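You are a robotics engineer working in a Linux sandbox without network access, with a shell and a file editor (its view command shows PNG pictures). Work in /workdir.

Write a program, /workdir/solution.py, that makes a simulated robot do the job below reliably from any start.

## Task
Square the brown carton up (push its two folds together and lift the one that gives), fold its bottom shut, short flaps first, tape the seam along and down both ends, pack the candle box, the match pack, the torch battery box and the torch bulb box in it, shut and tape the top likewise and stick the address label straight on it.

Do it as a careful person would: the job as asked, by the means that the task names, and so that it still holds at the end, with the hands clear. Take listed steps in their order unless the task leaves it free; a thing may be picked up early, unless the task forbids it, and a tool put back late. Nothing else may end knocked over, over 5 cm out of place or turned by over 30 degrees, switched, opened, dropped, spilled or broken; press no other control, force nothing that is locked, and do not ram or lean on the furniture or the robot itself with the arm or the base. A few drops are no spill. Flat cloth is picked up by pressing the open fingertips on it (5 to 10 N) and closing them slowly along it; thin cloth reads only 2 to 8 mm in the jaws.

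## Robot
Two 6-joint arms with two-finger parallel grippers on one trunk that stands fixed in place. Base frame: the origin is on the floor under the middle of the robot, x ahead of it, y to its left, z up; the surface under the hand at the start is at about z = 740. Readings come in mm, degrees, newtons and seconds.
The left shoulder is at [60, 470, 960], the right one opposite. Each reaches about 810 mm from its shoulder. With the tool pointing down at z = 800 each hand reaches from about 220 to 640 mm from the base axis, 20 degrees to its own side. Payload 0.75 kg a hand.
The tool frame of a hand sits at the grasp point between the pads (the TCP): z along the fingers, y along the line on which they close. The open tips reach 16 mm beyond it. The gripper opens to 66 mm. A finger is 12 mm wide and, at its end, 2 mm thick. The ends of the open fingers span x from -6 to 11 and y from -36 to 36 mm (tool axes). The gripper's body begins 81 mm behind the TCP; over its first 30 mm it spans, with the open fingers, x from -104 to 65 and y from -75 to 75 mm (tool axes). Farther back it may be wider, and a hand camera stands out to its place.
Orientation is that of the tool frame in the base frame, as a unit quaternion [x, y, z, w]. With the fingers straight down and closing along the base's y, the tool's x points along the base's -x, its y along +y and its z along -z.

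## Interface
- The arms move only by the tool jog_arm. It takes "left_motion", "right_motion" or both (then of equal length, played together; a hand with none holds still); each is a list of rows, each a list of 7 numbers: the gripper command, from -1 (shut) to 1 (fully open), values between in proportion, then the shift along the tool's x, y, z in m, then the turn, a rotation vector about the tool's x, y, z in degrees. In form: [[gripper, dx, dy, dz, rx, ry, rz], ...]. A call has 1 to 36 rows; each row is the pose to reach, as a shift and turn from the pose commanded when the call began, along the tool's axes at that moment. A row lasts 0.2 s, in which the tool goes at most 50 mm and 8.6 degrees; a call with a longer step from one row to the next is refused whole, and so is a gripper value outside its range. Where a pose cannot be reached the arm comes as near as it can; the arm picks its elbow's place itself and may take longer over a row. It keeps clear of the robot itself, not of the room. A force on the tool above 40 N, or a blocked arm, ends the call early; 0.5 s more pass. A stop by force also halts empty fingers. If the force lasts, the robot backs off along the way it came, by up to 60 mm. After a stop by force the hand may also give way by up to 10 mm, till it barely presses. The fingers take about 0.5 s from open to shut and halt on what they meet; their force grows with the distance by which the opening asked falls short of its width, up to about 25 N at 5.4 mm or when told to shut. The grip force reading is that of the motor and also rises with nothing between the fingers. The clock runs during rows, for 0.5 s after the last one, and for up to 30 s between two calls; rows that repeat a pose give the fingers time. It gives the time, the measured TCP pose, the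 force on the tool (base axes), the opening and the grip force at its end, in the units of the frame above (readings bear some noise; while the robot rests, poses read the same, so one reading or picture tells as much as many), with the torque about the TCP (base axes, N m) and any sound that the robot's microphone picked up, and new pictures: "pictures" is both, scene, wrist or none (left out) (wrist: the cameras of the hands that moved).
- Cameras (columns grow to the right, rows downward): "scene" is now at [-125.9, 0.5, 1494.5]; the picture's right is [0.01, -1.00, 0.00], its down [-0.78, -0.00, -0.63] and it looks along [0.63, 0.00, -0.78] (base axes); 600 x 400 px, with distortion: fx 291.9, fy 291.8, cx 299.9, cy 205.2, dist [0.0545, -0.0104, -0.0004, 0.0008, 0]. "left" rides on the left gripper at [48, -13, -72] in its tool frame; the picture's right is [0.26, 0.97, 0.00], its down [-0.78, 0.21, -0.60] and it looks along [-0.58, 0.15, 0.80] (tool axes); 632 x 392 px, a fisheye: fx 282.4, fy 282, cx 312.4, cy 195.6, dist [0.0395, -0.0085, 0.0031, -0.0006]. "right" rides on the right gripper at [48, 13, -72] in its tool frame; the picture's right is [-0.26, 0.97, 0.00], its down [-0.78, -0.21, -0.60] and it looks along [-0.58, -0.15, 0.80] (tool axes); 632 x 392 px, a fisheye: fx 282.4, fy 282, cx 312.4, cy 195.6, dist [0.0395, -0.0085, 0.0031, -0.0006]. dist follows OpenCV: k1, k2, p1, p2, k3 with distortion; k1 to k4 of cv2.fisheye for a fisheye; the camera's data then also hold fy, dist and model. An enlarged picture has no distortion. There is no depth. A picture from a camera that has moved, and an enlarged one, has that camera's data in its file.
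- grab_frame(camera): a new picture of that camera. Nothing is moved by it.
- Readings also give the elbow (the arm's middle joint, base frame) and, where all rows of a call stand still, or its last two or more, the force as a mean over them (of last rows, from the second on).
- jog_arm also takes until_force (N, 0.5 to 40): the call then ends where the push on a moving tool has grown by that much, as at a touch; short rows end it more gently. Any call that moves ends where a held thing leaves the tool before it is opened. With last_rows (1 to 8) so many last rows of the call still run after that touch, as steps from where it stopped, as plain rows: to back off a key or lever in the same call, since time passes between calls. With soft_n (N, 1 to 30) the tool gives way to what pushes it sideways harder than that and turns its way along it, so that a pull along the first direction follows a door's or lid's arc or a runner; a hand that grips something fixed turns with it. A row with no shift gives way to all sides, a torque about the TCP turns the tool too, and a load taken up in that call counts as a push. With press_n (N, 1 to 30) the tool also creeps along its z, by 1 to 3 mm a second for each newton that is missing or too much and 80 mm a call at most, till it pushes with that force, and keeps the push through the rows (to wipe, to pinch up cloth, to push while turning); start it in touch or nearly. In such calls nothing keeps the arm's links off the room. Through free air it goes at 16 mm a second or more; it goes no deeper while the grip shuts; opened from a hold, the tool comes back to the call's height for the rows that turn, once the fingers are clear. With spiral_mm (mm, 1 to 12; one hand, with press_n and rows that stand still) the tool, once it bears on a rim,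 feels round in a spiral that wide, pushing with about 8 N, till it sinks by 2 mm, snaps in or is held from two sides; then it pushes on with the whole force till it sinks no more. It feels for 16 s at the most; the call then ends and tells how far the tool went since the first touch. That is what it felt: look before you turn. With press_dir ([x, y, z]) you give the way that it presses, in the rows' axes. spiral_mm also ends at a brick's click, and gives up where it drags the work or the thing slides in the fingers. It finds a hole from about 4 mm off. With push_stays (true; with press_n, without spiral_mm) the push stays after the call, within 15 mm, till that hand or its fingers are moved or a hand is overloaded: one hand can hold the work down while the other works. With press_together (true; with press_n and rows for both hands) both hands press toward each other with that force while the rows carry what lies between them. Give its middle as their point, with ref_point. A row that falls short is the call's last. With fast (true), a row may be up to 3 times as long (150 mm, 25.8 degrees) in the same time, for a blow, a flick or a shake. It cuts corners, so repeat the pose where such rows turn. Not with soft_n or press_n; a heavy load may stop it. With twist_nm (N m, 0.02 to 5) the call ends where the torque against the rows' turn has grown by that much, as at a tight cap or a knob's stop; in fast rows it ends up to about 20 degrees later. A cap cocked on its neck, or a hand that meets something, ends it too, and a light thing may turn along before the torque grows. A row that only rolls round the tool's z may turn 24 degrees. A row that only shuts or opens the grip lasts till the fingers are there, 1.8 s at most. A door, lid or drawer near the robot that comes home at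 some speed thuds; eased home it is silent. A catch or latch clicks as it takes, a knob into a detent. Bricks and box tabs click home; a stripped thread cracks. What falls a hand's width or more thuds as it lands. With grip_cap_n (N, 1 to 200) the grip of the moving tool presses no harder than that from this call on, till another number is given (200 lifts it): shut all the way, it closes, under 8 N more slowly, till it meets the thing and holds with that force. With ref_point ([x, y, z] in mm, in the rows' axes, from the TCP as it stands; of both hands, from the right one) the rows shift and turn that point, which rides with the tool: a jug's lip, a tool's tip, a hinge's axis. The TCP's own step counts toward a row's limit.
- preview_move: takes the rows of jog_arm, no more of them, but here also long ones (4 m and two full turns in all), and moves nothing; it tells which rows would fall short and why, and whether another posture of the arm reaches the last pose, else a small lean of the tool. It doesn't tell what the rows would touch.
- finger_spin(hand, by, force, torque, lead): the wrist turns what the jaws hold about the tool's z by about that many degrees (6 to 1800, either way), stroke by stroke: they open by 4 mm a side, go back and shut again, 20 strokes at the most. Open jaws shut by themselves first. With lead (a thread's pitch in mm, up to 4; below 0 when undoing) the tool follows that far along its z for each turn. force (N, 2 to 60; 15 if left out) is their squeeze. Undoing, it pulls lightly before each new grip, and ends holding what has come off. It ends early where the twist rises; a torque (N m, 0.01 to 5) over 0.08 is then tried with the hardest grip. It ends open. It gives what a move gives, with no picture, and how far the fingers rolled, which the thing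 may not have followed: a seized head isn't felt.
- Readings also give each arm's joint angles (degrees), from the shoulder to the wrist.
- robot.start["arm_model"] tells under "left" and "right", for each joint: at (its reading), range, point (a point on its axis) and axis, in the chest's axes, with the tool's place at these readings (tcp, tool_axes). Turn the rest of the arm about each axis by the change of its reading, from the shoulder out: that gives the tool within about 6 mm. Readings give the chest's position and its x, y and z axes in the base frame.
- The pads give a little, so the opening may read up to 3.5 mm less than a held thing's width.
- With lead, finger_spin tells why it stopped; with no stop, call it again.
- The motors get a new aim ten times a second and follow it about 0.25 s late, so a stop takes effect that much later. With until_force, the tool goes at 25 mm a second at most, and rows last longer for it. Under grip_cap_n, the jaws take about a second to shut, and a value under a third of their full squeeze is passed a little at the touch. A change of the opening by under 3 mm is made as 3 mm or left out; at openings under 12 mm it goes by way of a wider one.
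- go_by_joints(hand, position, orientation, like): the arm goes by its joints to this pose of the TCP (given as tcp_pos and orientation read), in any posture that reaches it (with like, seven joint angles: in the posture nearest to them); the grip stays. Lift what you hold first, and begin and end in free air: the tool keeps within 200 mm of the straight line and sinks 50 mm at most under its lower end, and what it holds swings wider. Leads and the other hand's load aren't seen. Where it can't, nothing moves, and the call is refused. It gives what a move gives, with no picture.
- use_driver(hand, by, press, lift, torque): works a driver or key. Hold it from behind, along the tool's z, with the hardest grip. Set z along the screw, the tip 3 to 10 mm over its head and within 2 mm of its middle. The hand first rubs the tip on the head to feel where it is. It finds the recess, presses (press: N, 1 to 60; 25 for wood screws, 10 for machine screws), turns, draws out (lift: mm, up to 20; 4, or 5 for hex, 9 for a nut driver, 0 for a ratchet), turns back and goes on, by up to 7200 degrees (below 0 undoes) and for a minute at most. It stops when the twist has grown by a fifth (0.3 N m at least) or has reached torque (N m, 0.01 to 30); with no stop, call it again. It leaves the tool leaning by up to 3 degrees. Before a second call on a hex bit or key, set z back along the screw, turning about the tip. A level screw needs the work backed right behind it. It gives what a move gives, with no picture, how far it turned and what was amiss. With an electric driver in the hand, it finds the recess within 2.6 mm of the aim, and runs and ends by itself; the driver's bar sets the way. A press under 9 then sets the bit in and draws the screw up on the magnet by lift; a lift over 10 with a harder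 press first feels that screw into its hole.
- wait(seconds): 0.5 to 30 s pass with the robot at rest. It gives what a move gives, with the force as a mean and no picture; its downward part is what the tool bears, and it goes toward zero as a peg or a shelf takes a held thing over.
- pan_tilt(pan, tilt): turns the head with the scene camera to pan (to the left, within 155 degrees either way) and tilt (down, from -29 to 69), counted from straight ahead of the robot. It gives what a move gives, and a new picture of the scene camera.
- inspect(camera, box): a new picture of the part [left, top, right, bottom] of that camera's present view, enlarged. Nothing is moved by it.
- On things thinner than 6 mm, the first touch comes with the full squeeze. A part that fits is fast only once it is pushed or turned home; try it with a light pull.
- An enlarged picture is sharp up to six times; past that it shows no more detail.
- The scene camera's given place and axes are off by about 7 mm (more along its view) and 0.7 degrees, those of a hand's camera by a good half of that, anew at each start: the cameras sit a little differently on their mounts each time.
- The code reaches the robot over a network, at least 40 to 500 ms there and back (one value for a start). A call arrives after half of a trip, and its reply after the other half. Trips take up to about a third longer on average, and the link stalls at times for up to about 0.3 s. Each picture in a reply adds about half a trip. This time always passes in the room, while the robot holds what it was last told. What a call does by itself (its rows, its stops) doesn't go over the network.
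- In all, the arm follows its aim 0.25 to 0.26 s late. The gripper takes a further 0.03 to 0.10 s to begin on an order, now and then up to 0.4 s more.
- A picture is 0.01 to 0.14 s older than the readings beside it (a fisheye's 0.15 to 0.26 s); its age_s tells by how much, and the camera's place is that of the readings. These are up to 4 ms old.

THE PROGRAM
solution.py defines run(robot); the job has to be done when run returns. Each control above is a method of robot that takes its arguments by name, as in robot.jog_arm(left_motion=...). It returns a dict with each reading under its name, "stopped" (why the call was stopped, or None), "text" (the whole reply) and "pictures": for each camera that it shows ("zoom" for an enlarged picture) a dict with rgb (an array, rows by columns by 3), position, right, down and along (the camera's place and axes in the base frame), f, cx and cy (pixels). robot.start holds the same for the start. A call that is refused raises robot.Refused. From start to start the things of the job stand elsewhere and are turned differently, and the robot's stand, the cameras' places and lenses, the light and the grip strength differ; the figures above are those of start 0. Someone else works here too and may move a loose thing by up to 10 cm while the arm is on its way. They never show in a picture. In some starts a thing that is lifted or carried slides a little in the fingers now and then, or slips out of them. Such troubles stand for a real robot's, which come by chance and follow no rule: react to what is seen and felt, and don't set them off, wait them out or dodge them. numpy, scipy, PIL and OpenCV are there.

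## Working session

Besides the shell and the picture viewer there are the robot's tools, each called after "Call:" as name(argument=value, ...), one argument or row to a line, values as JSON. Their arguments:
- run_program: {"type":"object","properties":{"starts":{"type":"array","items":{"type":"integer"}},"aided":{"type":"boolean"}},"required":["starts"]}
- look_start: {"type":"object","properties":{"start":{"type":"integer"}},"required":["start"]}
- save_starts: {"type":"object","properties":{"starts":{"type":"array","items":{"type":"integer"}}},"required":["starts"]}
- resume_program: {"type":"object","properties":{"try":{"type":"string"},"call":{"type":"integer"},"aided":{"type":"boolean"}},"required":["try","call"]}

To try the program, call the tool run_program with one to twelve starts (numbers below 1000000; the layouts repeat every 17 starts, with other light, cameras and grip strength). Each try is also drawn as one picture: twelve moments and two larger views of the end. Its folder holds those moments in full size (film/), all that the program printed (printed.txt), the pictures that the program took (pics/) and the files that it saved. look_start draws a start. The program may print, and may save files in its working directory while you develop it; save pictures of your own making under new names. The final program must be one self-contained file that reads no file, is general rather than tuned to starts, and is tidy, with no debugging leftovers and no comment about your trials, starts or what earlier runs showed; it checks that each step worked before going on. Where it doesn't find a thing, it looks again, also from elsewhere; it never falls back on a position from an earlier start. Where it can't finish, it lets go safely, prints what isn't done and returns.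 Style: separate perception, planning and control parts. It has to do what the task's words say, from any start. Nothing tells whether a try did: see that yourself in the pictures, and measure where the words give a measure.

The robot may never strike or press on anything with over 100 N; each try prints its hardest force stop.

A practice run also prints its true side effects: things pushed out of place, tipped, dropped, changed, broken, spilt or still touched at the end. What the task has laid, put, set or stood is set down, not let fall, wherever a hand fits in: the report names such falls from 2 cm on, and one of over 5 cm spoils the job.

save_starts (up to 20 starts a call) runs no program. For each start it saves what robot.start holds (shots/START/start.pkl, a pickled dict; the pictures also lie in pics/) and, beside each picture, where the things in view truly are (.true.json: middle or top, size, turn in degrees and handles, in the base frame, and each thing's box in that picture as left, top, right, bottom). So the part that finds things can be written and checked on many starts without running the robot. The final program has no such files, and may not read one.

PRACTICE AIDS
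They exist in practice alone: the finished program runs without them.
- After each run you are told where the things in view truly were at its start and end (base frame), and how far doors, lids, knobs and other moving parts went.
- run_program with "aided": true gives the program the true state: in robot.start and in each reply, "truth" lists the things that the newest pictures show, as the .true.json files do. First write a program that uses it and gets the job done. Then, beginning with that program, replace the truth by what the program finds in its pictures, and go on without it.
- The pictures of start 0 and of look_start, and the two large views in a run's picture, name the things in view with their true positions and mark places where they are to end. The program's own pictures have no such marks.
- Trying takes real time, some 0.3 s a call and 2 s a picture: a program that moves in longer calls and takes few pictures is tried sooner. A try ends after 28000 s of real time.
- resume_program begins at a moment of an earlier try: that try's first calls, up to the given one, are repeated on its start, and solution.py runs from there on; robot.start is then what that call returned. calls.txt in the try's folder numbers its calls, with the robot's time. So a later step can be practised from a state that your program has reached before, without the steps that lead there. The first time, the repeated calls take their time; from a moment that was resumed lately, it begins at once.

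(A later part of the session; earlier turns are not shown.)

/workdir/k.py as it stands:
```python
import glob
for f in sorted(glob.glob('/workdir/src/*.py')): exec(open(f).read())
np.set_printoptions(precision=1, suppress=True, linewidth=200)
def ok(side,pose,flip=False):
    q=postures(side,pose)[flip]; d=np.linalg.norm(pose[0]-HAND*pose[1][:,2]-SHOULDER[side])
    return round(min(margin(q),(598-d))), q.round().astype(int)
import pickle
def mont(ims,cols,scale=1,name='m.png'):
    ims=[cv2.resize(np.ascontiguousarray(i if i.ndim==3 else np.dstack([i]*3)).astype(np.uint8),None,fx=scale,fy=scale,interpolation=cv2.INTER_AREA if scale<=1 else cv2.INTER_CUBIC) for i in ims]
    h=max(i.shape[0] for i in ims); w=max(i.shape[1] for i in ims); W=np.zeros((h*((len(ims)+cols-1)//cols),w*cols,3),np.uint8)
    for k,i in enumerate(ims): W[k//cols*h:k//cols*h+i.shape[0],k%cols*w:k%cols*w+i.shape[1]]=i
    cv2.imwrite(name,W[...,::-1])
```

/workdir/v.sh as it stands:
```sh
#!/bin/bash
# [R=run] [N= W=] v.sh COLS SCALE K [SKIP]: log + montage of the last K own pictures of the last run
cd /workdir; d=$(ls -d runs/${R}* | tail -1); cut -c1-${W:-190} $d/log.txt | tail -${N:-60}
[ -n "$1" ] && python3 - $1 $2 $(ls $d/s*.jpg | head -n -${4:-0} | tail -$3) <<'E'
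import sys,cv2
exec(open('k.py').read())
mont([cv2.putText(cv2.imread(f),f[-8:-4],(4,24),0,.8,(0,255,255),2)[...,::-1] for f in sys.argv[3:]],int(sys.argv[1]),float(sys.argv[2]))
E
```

```bash
cd /workdir && grep '!' runs/097*/log.txt | cut -c1-150;  N=400 W=150 ./v.sh 4 0.6 20 | sed -n '/== pack/,$p' | sed 's/bbf=90;* //; s/fbf=90;* //; s/[lr]bf=89;* //g; s/[lrb]w=[0-9]*;* //g'
```

```text
  !#608 stopped in row 2 (right hand): the held thing left the tool; the commanded pose is now the measured one []
  !#609 stopped in row 2 (right hand): the held thing left the tool; the commanded pose is now the measured one []
  !#643 stopped in row 2 (right hand): the held thing left the tool; the commanded pose is now the measured one []
== pack @589
   #593 see carton (349,-202,-48,-2,-4,3,-43,-49) q0.96 0.01 | btf=-41; carton (408,-144,792) y-48 t90; ftf=-46; rtf=4; 
   (20,68,5) [('(4,-2,1)', -2), ('(2,1,0)', 0)] btf=-41 carton (411,-149,792) y-49 t90 ftf=-46 ltf=3 rtf=21
   (40,66,5) [('(4,-2,3)', 3), ('(-1,4,-5)', -3)] btf=-41 carton (410,-147,792) y-49 t90 ftf=-46 rtf=37
   (60,60,5) [('(-3,0,0)', 6), ('(-1,0,-1)', -2)] btf=-41 carton (410,-147,792) y-49 t90 ftf=-46 rtf=62
   (80,52,5) [('(-6,1,0)', 6), ('(-1,-2,1)', -2)] carton (410,-147,792) y-49 t90 ftf=-46 rtf=81
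   #605 see carton (349,-203,-49,-1,-4,80,-43,-49) q0.95 0.01 | btf=-41; carton (410,-147,792) y-49 t90; ftf=-46; ltf=1; rbf=89;
#606 crease r p(427,-258,827) e(1,-2,2) F(2,0,6) w65.7
  !#608 stopped in row 2 (right hand): the held thing left the tool; the commanded pose is now the measured one []
  !#609 stopped in row 2 (right hand): the held thing left the tool; the commanded pose is now the measured one []
#609 crease r p(438,-271,825) e(0,0,0) F(2,2,-2) w18.5
   #610 [] carton (410,-147,793) y-49 t90; ftf=-46; ltf=1; rtf=155; rw=87
   #611 see carton (349,-203,-49,-1,-4,88,-43,-49) q0.95 0.01 | carton (410,-147,793) y-49 t90; ftf=-46; ltf=1; 
   (20,68,5) [('(0,-3,-1)', 0)] carton (412,-150,792) y-50 t90 ftf=-46 ltf=18 rtf=155
   (40,66,5) [('(-2,-4,-1)', 1)] carton (412,-150,792) y-50 t90 ftf=-46 ltf=36 rtf=155
   (60,60,5) [('(1,-3,4)', 3)] btf=-41 carton (412,-150,792) y-50 t90 ftf=-46 ltf=52 rtf=155
   (80,52,5) [('(1,0,1)', 9)] carton (412,-150,792) y-50 t90 ftf=-46 ltf=77 rtf=155
   (100,50,5) [('(0,2,-2)', 7)] carton (412,-150,792) y-50 t90 ftf=-46 ltf=103 rtf=155
   (114,48,5) [('(0,3,1)', 2)] carton (412,-149,792) y-50 t90 ftf=-46 ltf=116 rtf=155
   (85,48,10) [('(0,2,-1)', -6)] carton (412,-149,792) y-50 t90 ftf=-46 ltf=77 rtf=155
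   (50,50,60) [('(0,2,-2)', 0)] carton (412,-149,792) y-50 t90 ftf=-46 ltf=61 rtf=155
   #633 see carton (351,-205,-50,-1,70,88,-43,-49) q0.96 0.01 | btf=-41; carton (412,-149,792) y-50 t90; ftf=-46; ltf=61; rbf=8
   #637 see carton (351,-204,-50,-1,70,88,-43,-49) q1.00 0.01 | btf=-41; carton (412,-149,792) y-50 t90; ftf=-46; ltf=6
#640 crease r p(312,-121,825) e(1,-1,-1) F(0,2,6) w65.9
  !#643 stopped in row 2 (right hand): the held thing left the tool; the commanded pose is now the measured one []
#643 crease r p(304,-109,823) e(0,0,0) F(0,-1,2) w19.4
   #644 [] btf=-41; carton (416,-156,792) y-50 t90; ftf=-46; ltf=156; rtf=94
== fold_short_flaps @646
   #649 see carton (355,-215,-50,-2,88,88,-43,-49) q0.97 0.01 | btf=-41; carton (416,-159,792) y-50 t90; ftf=-46; ltf=88; rtf=9
#652 pinch l p(422,-86,884) e(1,0,-4) F(1,-2,3) w2.6
   #656 see carton (358,-192,-41,-2,88,88,-42,-4) q0.99 0.01 | btf=-41; carton (411,-128,792) y-41 t90; ftf=-2; ltf=88;
   (-48,68,6) [('(4,0,-2)', -1), ('(0,1,0)', -2)] btf=-35 carton (411,-127,792) y-41 t90 ftf=-2 ltf=88 rtf=94
   (-30,68,6) [('(3,2,1)', -5), ('(-1,0,0)', 0)] btf=-24 carton (411,-127,792) y-40 t90 ltf=88 rtf=94
   (-12,68,6) [('(0,1,0)', -1), ('(-1,-2,1)', 2)] btf=-11 carton (410,-127,792) y-41 t90 ltf=88 rtf=94
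   (10,68,6) [('(-1,0,-1)', 4), ('(-1,-2,1)', 4)] btf=7 carton (410,-127,792) y-41 t90 ltf=88 rtf=94
   (25,66,6) [('(0,-1,0)', 5), ('(0,-2,1)', 5)] btf=21 carton (410,-127,792) y-41 t90 ltf=88 rtf=94
   (40,62,6) [('(0,0,2)', 3), ('(0,-2,1)', 5)] btf=35 carton (410,-127,792) y-41 t90 ltf=88 rtf=94
   (55,58,6) [('(0,3,2)', 4), ('(0,-2,1)', 4)] btf=51 carton (410,-127,792) y-41 t90 ltf=88 rtf=94
   (70,55,6) [('(-1,0,1)', 6), ('(0,-1,1)', 1)] btf=65 carton (410,-128,792) y-41 t90 ltf=88 rtf=94
   (88,52,6) [('(-1,0,-1)', 4), ('(0,0,1)', 1)] btf=84 carton (410,-128,792) y-41 t90 ltf=89 rtf=94
      press (338,-226,862) (2,5,3) (4,1,5)
      press (338,-226,861) (2,5,4) (5,2,4)
      press (338,-226,859) (2,5,4) (3,-1,5)
      press (338,-226,859) (2,5,6) (-2,-6,10)
      press (338,-226,859) (2,5,8) (-4,-6,10)
      press (338,-226,858) (3,5,10) (-7,-8,14)
#681 lean 12 r p(338,-226,858) e(0,0,0) F(-2,-3,7) w0.0
   #684 see carton (358,-192,-42,-3,88,88,90,-16) q0.95 0.01 | btf=90; carton (411,-127,792) y-41 t90; ftf=-13; ltf=91; rbf=89;
   (-10,68,6) [('(-3,-3,-4)', 0)] btf=90 carton (411,-127,792) y-41 t90 ftf=-5 ltf=91 rtf=94
   (10,68,6) [('(-4,-8,-2)', -1)] btf=90 carton (411,-127,792) y-41 t90 ftf=14 ltf=91 rtf=94
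   (25,66,6) [('(-3,-3,-1)', 2)] btf=90 carton (411,-127,792) y-41 t90 ftf=25 ltf=91 rtf=94
   (40,62,6) [('(0,-1,1)', 4)] btf=90 carton (411,-127,792) y-41 t90 ftf=38 ltf=91 rtf=94
   (55,58,6) [('(4,8,2)', 6)] btf=90 carton (411,-127,792) y-41 t90 ftf=47 ltf=91 rtf=94
   (70,55,6) [('(5,9,3)', 7)] btf=90 carton (411,-127,792) y-41 t90 ftf=63 ltf=91 rtf=94
   (88,52,6) [('(-2,-5,-1)', 8)] btf=90 carton (411,-127,792) y-41 t90 ftf=90 ltf=91 rtf=94
      press (338,-137,863) (-4,-1,-4) (1,-4,9)
      press (338,-137,863) (-4,-1,-2) (-1,2,10)
      press (338,-138,862) (-4,-1,0) (-2,4,11)
      press (338,-138,862) (-4,-2,2) (-3,6,13)
      press (338,-139,862) (-4,-2,4) (-1,4,13)
      press (338,-140,862) (-4,-3,6) (-2,1,13)
      press (339,-140,862) (-3,-3,8) (-2,7,15)
#706 lean 5 l p(336,-141,862) e(-3,-1,0) F(-2,4,11) w0.0
#706 pressed l p(336,-141,862) e(-3,-1,0) F(-2,4,11) w0.0 | r p(338,-226,859) e(0,0,0) F(1,-1,6) w0.0
[-39.7  22.2 110.3] [  9.5 -29.5 105.6]
   #707 see carton (358,-192,-41,-3,88,88,90,90) q1.00 0.01 | btf=90; carton (411,-127,792) y-41 t90; ftf=90; ltf=91; l
      press (316,-155,863) (0,-2,3) (-2,7,10)
      press (316,-156,863) (0,-3,5) (-1,8,11)
      press (315,-157,862) (0,-4,6) (-2,7,13)
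      press (315,-158,862) (0,-5,8) (-2,7,12)
      press (315,-159,862) (0,-6,10) (0,-2,12)
      press (315,-160,862) (0,-7,12) (-1,-3,13)
      press (315,-160,862) (-1,-7,14) (0,2,15)
      press (315,-161,862) (-1,-8,16) (-2,2,16)
#718 lean 14 l p(315,-161,863) e(0,0,0) F(-3,8,18) w49.1
#718 hold l p(315,-161,863) e(0,0,0) F(-3,8,18) w49.1
[-42.4  -6.5 110.9]
   #721 see carton (357,-191,-41,-2,88,88,90,90) q1.00 0.01 | btf=90; carton (411,-127,792) y-41 t90; ftf=90; ltf=91; l
== close_long_flaps @721
   #724 see tape gun (447,-636,-9) q0.82 0.03 | (448,-636,769) -8.0 t0
#730 gun r p(405,-647,764) e(-2,1,-2) F(-3,1,4) w22.1
#731 gun r p(402,-652,1027) e(-4,-4,-9) F(2,-2,-10) w21.8
   #732 see carton (357,-191,-41,-2,88,88,90,90) q1.00 0.01 | btf=90; carton (411,-127,792) y-41 t90; ftf=90; ltf=91; gu
btf=90; carton (411,-127,792) y-41 t90; ftf=90; ltf=91; gun (551,-371,1024) y130 t91; rtf=94
#735 lean 18 l p(315,-161,862) e(0,0,0) F(0,-2,18) w49.1
   roll -139 -62 40 -> -133.7 -57.9 y 0.6 (-9,-1,-3) w 22.4
   roll -139 -58 40 -> -132.2 -54.6 y 0.3 (8,-3,-10) w 22.4
   roll -139 -44 40 -> -131.9 -40.9 y -0.5 (5,-3,-12) w 22.4
   roll -139 -30 40 -> -132.1 -26.0 y -0.5 (5,-2,-11) w 22.4
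   roll -139 -16 40 -> -131.1 -11.9 y -1.4 (6,-3,-12) w 22.5
   roll -139 -7 40 -> -131.0 -1.7 y -0.0 (6,-3,-11) w 22.5
   roll -139 -4 40 -> -131.1 0.2 y 1.0 (6,-3,-11) w 22.5
   roll -139 -1 40 -> -130.9 3.4 y 0.7 (6,-3,-11) w 22.5
   roll -139 2 40 -> -129.5 11.1 y 1.1 (5,-3,-8) w 22.6
   roll -139 5 40 -> -124.4 17.1 y 1.5 (4,-2,-8) w 22.5
   roll -139 8 40 -> -118.2 20.5 y 1.5 (7,0,-10) w 22.5
   roll -113 17 40 -> -117.1 13.5 y -8.0 (15,-3,-4) w 21.8
   roll -111 13 30 -> -115.4 12.6 y -7.5 (14,-2,0) w 21.8
   roll -111 13 18 -> -116.1 12.3 y -4.4 (11,-2,2) w 22.1
   roll -111 12 6 -> -115.1 13.7 y 0.3 (10,1,2) w 22.2
   #762 [] btf=90; carton (411,-127,792) y-41 t90; ftf=90; ltf=91; gun (485,-310,989) y139 t90; rtf=94
   roll -97 14 5 -> -103.9 14.0 y -0.2 (11,1,3) w 22.2
   roll -79 14 4 -> -85.4 14.1 y -0.4 (10,3,3) w 22.2
   roll -61 14 2 -> -67.2 14.4 y -1.0 (10,2,2) w 22.2
   roll -43 14 1 -> -47.7 14.7 y 0.6 (9,4,2) w 22.2
   roll -25 15 0 -> -28.8 14.8 y 0.8 (10,4,1) w 22.2
   #768 [] btf=90; carton (411,-127,792) y-41 t90; ftf=90; ltf=91; gun (411,-244,995) y140 t90; rtf=94
   roll -11 15 -1 -> -13.8 15.3 y 1.1 (9,5,0) w 22.2
   roll 6 15 -2 -> 3.1 15.2 y 0.0 (8,4,1) w 22.2
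   roll 23 15 -4 -> 21.7 15.4 y -0.2 (8,5,-1) w 22.2
   roll 40 15 -5 -> 40.8 15.5 y 0.6 (6,5,-1) w 22.2
      press (394,-138,864) (-1,1,-4) (4,-4,0)
      press (393,-138,859) (-1,0,-7) (-8,10,6)
      press (393,-139,859) (-1,-1,-5) (-8,10,6)
      press (393,-140,859) (-1,-1,-3) (-7,9,6)
      press (394,-141,858) (0,-2,-1) (-7,8,6)
      press (395,-141,858) (0,-3,1) (-8,10,7)
      press (395,-142,858) (1,-3,3) (-8,9,7)
      press (396,-143,858) (1,-4,5) (-7,9,7)
      press (397,-144,858) (2,-5,7) (-3,5,7)
      press (397,-144,858) (3,-5,8) (-5,6,8)
      press (397,-144,858) (3,-5,10) (-4,5,10)
      press (397,-144,858) (2,-6,12) (-6,7,10)
      press (397,-145,858) (2,-6,14) (-5,7,11)
      press (397,-146,858) (3,-7,16) (-6,6,12)
#794 lean 16 l p(398,-148,858) e(1,-2,0) F(-5,7,22) w0.0
   roll 61 15 -7 -> 60.8 15.8 y -1.5 (-2,-4,-5) w 22.2
   roll 80 16 -8 -> 82.6 15.8 y -0.3 (-4,-7,-5) w 22.1
   roll 100 16 -10 -> 104.4 15.6 y 0.3 (-2,-7,-5) w 22.1
   #798 [] btf=90; carton (411,-127,792) y-41 t90; ftf=90; ltf=90; gun (297,-144,1002) y-37 t91; rtf=94; rw=87
   roll 138 -4 -70 -> 134.8 -2.6 y -0.2 (0,-8,-2) w 22.5
   roll 138 -8 -70 -> 134.2 -4.6 y -0.7 (-2,-7,-1) w 22.5
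   roll 138 -24 -70 -> 133.7 -20.6 y -1.2 (-3,-1,0) w 22.6
   roll 138 -40 -67 -> 131.3 -37.3 y -1.3 (-6,15,-9) w 22.8
   roll 138 -56 -63 -> 129.6 -54.1 y 0.2 (-6,14,-10) w 22.9
   roll 138 -56 -56 -> 127.5 -52.9 y 2.5 (-4,14,-10) w 22.9
   roll 138 -56 -48 -> 124.7 -51.2 y 2.4 (-3,12,-9) w 22.9
   roll 138 -56 -40 -> 127.3 -48.3 y 3.6 (-5,12,-7) w 22.9
   #818 [] btf=90; carton (411,-127,792) y-41 t90; ftf=90; ltf=90; gun (167,-34,1010) y-40 t91; rtf=94; rw=87
   #828 [] btf=90; carton (411,-127,792) y-41 t90; ftf=90; ltf=90; gun (475,-641,769) y-9 t0; rtf=94
   #829 [] btf=90; carton (411,-127,792) y-41 t90; ftf=90; ltf=90; gun (475,-641,769) y-9 t0; rtf=94
== tape_seam @829
   #830 see address label (610,-64,-104) q0.17 0.00 | (541,89,815) -95.0 t0
   #832 see address label (609,-100,-80) q0.44 0.00 | (541,89,815) -95.0 t0
   #838 see address label (541,87,-95) q0.96 0.00 | (541,89,815) -95.0 t0
#842 at l p(488,88,818) e(2,-2,-3) F(-5,7,5) w40.0
   #843 [] carton (411,-127,792) y-41 t90; ftf=90; ltf=90; gun (475,-641,769) y-9 t0; rtf=94
#844 shut l p(489,88,821) e(3,-2,1) F(-9,8,9) w1.6
   #845 [] carton (411,-127,792) y-41 t90; ftf=90; ltf=90; gun (475,-641,769) y-9 t0; rtf=94
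#846 up l p(486,89,826) e(2,-1,-4) F(6,-8,-8) w0.3
   #847 [] btf=90; carton (411,-127,792) y-41 t90; ftf=90; ltf=90; gun (475,-641,769) y-9 t0; rtf=94
{'name': 'address label', 'centre': [537.0, 90.0, 823.0], 'size': [76.0, 114.0, 0.0], 'yaw': -95.0, 'tilt': 3, 'foot_top_z': [815.0, 830.0]} [567.0, 8
#848 up l p(474,90,846) e(2,-2,-4) F(7,-7,-7) w0.3
   #849 [] btf=90; carton (411,-127,792) y-41 t90; ftf=90; ltf=90; gun (475,-641,769) y-9 t0; rtf=94
{'name': 'address label', 'centre': [524.0, 91.0, 832.0], 'size': [76.0, 114.0, 0.0], 'yaw': -95.0, 'tilt': 18, 'foot_top_z': [815.0, 849.0]} [567.0, 
#850 up l p(448,94,876) e(2,0,-5) F(6,-8,-6) w0.3
   #851 [] btf=90; carton (411,-127,792) y-41 t90; ftf=90; ltf=90; gun (475,-641,769) y-9 t0; rtf=94
{'name': 'address label', 'centre': [492.0, 95.0, 850.0], 'size': [76.0, 114.0, 0.0], 'yaw': -95.0, 'tilt': 35, 'foot_top_z': [820.0, 879.0]} [567.0, 
#852 up l p(428,97,943) e(1,1,-8) F(4,-6,-5) w0.3
   #853 [] btf=90; carton (411,-127,792) y-41 t90; ftf=90; ltf=90; gun (475,-641,769) y-9 t0; rtf=94
{'name': 'address label', 'centre': [471.0, 97.0, 915.0], 'size': [76.0, 114.0, 0.0], 'yaw': -95.0, 'tilt': 35, 'foot_top_z': [886.0, 945.0]} [567.0, 
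== take_label @853
```

View /workdir/m.png

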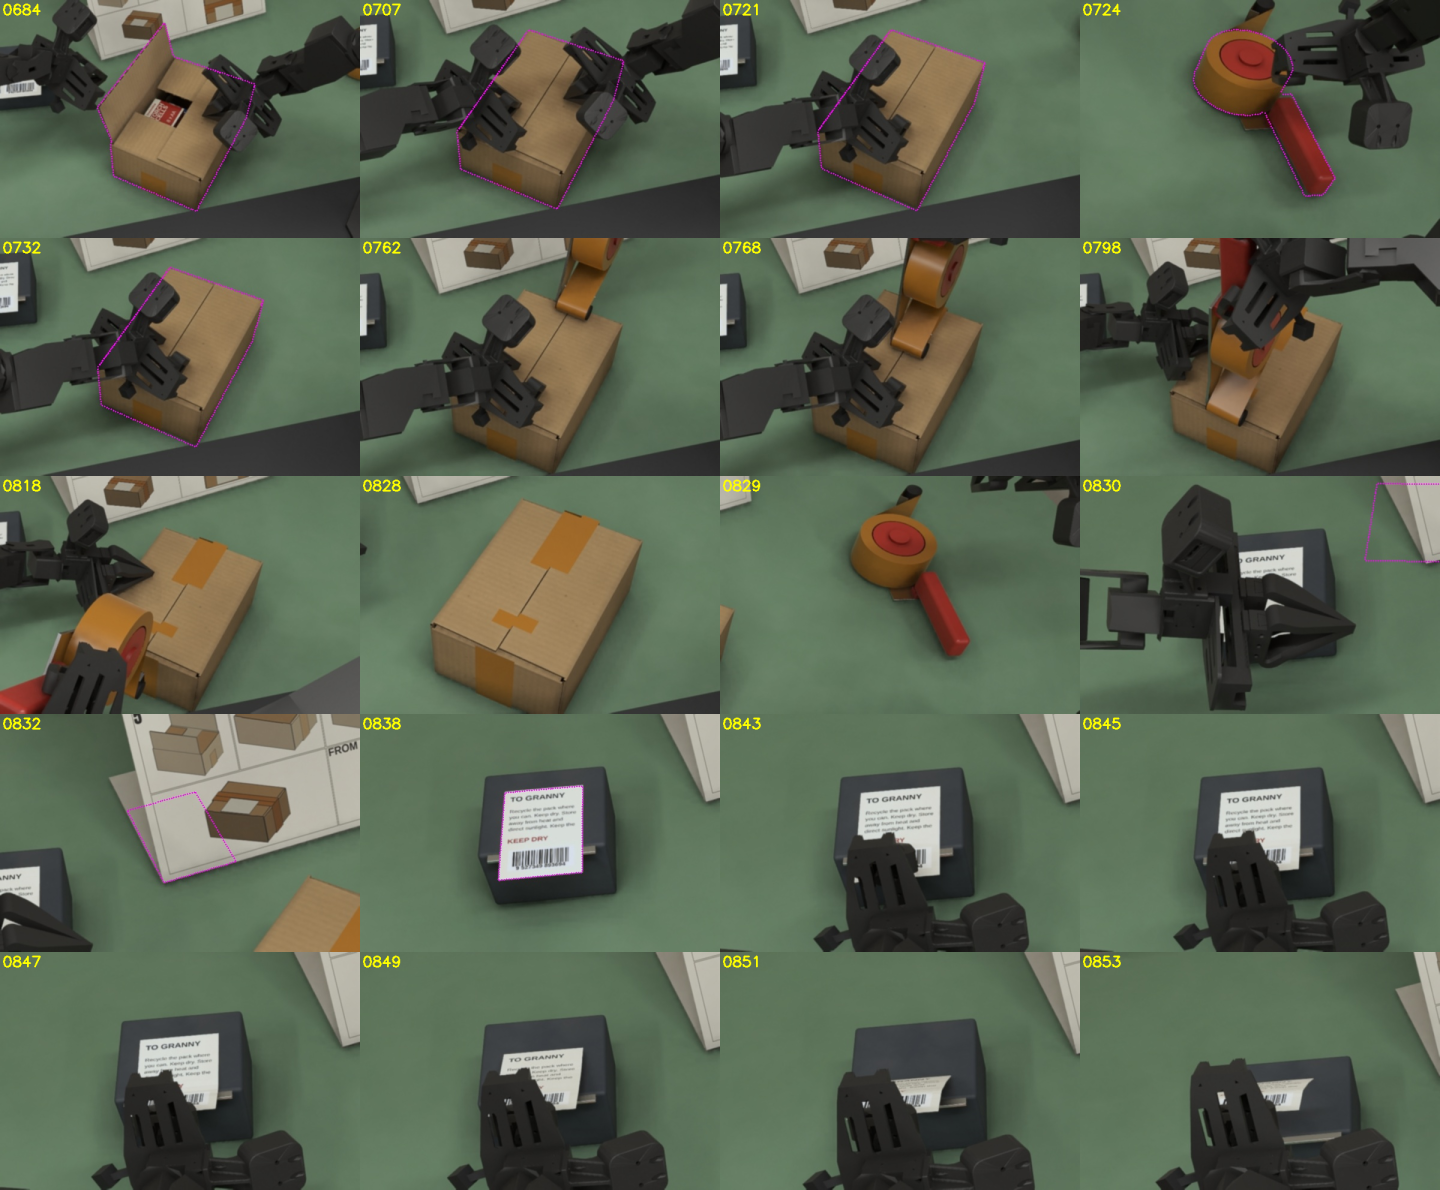

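```bash
cd /workdir && ls && wc -l src/*.py dev/common.py
```

```text
__pycache__
b.sh
dev
dry.py
dry_mocks.py
ex
k.py
kin.py
lay.py
m.png
m0.png
m1.png
mk.sh
mont.py
pics
plot.py
rep.py
runs
s.sh
shots
solution.py
src
st.py
start0
t1.py
t10.py
t11.py
t12.py
t13.py
t14.py
t15.py
t16.py
t17.py
t18.py
t19.py
t2.py
t20.py
t3.py
t4.py
t5.py
t6.py
t7.py
t8.py
t9.py
v.sh
   76 src/00_base.py
   76 src/10_arm.py
  245 src/20_control.py
   76 src/30_things.py
  162 src/32_fit.py
   58 src/33_calibrate.py
  130 src/34_models.py
   97 src/35_eyes.py
  159 src/38_plan.py
  173 src/39_boxes.py
  124 src/40_square.py
  119 src/41_turn.py
  194 src/42_flaps.py
   93 src/45_tape.py
   62 src/50_gun.py
   25 src/55_label.py
  110 dev/common.py
 1979 total
```

```bash
cd /workdir && cat src/00_base.py src/10_arm.py
```

```text
"""Squares a flat carton up, tapes its bottom, packs four boxes, tapes its top and labels it.

Lengths are in mm and angles in degrees, in the robot's base frame.
Parts: geometry, arm model, control, perception, planning, the steps of the job.
"""
from itertools import product

import cv2
import numpy as np
from scipy.optimize import least_squares
from scipy.spatial.transform import Rotation


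class Failed(Exception):
    """A step did not work."""


# ------------------------------------------------------------------ geometry

def vec(*values):
    return np.array(values, float)


X, Y, Z = np.eye(3)
TIP = vec(2.5, 0, 16)       # between the fingertips, in the tool's axes


def unit(v):
    return np.asarray(v, float) / np.linalg.norm(v)


def rot(axis, angle):
    return cv2.Rodrigues(unit(axis) * np.radians(angle))[0]


def rotvec(R):
    return Rotation.from_matrix(R).as_rotvec(degrees=True)


def sin(angle):
    return np.sin(np.radians(angle))


def cos(angle):
    return np.cos(np.radians(angle))


def wrap(angle, period=360):
    return (angle + period / 2) % period - period / 2


def heading(azimuth):
    return vec(cos(azimuth), sin(azimuth), 0)


def azimuth(v):
    return np.degrees(np.arctan2(v[1], v[0]))


def tilt(towards, lean, roll=0):
    """Tool axes: fingers down, then leaning to point towards an azimuth; at roll 0 the jaws are level."""
    return rot(Z, towards) @ rot(Y, -lean) @ np.diag([-1., 1, -1]) @ rot(Z, roll)


def by_tip(point, R, offset=TIP):
    """Tool pose that puts the fingertips (or another point of the tool) at a point."""
    return point - R @ offset, R


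def shifted(pose, shift):
    return (pose[0] + shift,) + tuple(pose[1:])


def turned(pose, pivot, R):
    return pivot + R @ (pose[0] - pivot), R @ pose[1]


# ----------------------------------------------------------------- arm model

SHOULDER = {'left': vec(60, 470, 960), 'right': vec(60, -470, 960)}
MIRROR = {'left': vec(-1, 1, 1, -1, 1, -1), 'right': np.ones(6)}
UPPER_ARM, FOREARM, HAND, CRANK = 305.85, 300., 199.7, 11.22
ARM_REACH = 592.        # from the shoulder to the wrist
LOWEST = vec(-175, -104, 20, -175, -105, -175)
HIGHEST = vec(175, 70, 178, 175, 126, 175)
STIFFNESS = vec(65, 400, 340, 16, 56, 16)      # N m for a radian between command and joint


def forward(side, q):
    """Tool pose at these joint angles."""
    q = q * MIRROR[side]
    waist = rot(Z, q[0])
    forearm = waist @ rot(Y, q[1] + q[2])
    R = forearm @ rot(Z, q[3]) @ rot(Y, q[4]) @ rot(Z, q[5])
    elbow = SHOULDER[side] + waist @ rot(Y, q[1] + CRANK) @ Z * UPPER_ARM
    return elbow + forearm[:, 2] * FOREARM + R[:, 2] * HAND, R


def postures(side, pose):
    """Joint angles of the two wrist postures that give a pose; a pose too far off is taken at full stretch."""
    d = pose[0] - HAND * pose[1][:, 2] - SHOULDER[side]
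    c = (d @ d - UPPER_ARM ** 2 - FOREARM ** 2) / (2 * UPPER_ARM * FOREARM)
    bend = np.degrees(np.arccos(np.clip(c, -1, 1)))
    lift = np.degrees(np.arctan2(np.hypot(d[0], d[1]), d[2])
                      - np.arctan2(FOREARM * sin(bend), UPPER_ARM + FOREARM * cos(bend)))
    W = (rot(Z, azimuth(d)) @ rot(Y, lift + bend)).T @ pose[1]
    q = vec(azimuth(d), lift - CRANK, bend + CRANK, azimuth(W[:, 2]),
            np.degrees(np.arccos(np.clip(W[2, 2], -1, 1))), azimuth([-W[2, 0], W[2, 1]]))
    flipped = q * (1, 1, 1, 1, -1, 1) + (0, 0, 0, 180, 0, 180)
    return [wrap(x) * MIRROR[side] for x in (q, flipped)]


def inverse(side, pose, near):
    """Joint angles for a pose that follow on from the given ones."""
    return min((near + wrap(q - near) for q in postures(side, pose)), key=lambda q: abs(q - near).sum())


def stretch(side, pose):
    return np.linalg.norm(pose[0] - HAND * pose[1][:, 2] - SHOULDER[side])


def raised(side, pose, height):
    """A pose lifted to a height, leaning as much as the arm needs to reach it there."""
    p, R = pose[0] + Z * max(0, height - pose[0][2]), pose[1]
    for _ in range(15):
        if stretch(side, (p, R)) > ARM_REACH or postures(side, (p, R))[0][4] > HIGHEST[4] - 8:
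            R = rot(np.cross(R[:, 2], p - SHOULDER[side]), 2) @ R
    return p, R


def margin(q):
    """How far the joints are from their ends."""
    return min((q - LOWEST).min(), (HIGHEST - q).min())


def trailing(q, sliding):
    """How far the joints trail their command, from friction (sliding: -1 to 1 a joint) and gravity."""
    elbow = UPPER_ARM * sin(q[1] + CRANK)
    load = (2.26 * elbow + 1.35 * FOREARM * sin(q[1] + q[2])
            + 90 * (sin(q[1] + q[2]) * cos(q[4]) + cos(q[1] + q[2]) * sin(q[4]) * cos(q[3]))) / 1000
    friction = vec(.17, .25 + .7 * abs(load), .45, .18, .2, .17)
    return sliding * friction + vec(0, -1.23 * load, -.5, 0, 0, 0)


def giving(side, q, force, offset):
    """How far the command must lead the joints for a point of the tool to push with a force."""
    def point(angles):
        p, R = forward(side, angles)
        return p + R @ offset
    levers = np.array([point(q + nudge) - point(q) for nudge in np.eye(6) * .01]) / np.radians(.01)
    return np.degrees(levers @ force / 1000 / STIFFNESS)
```

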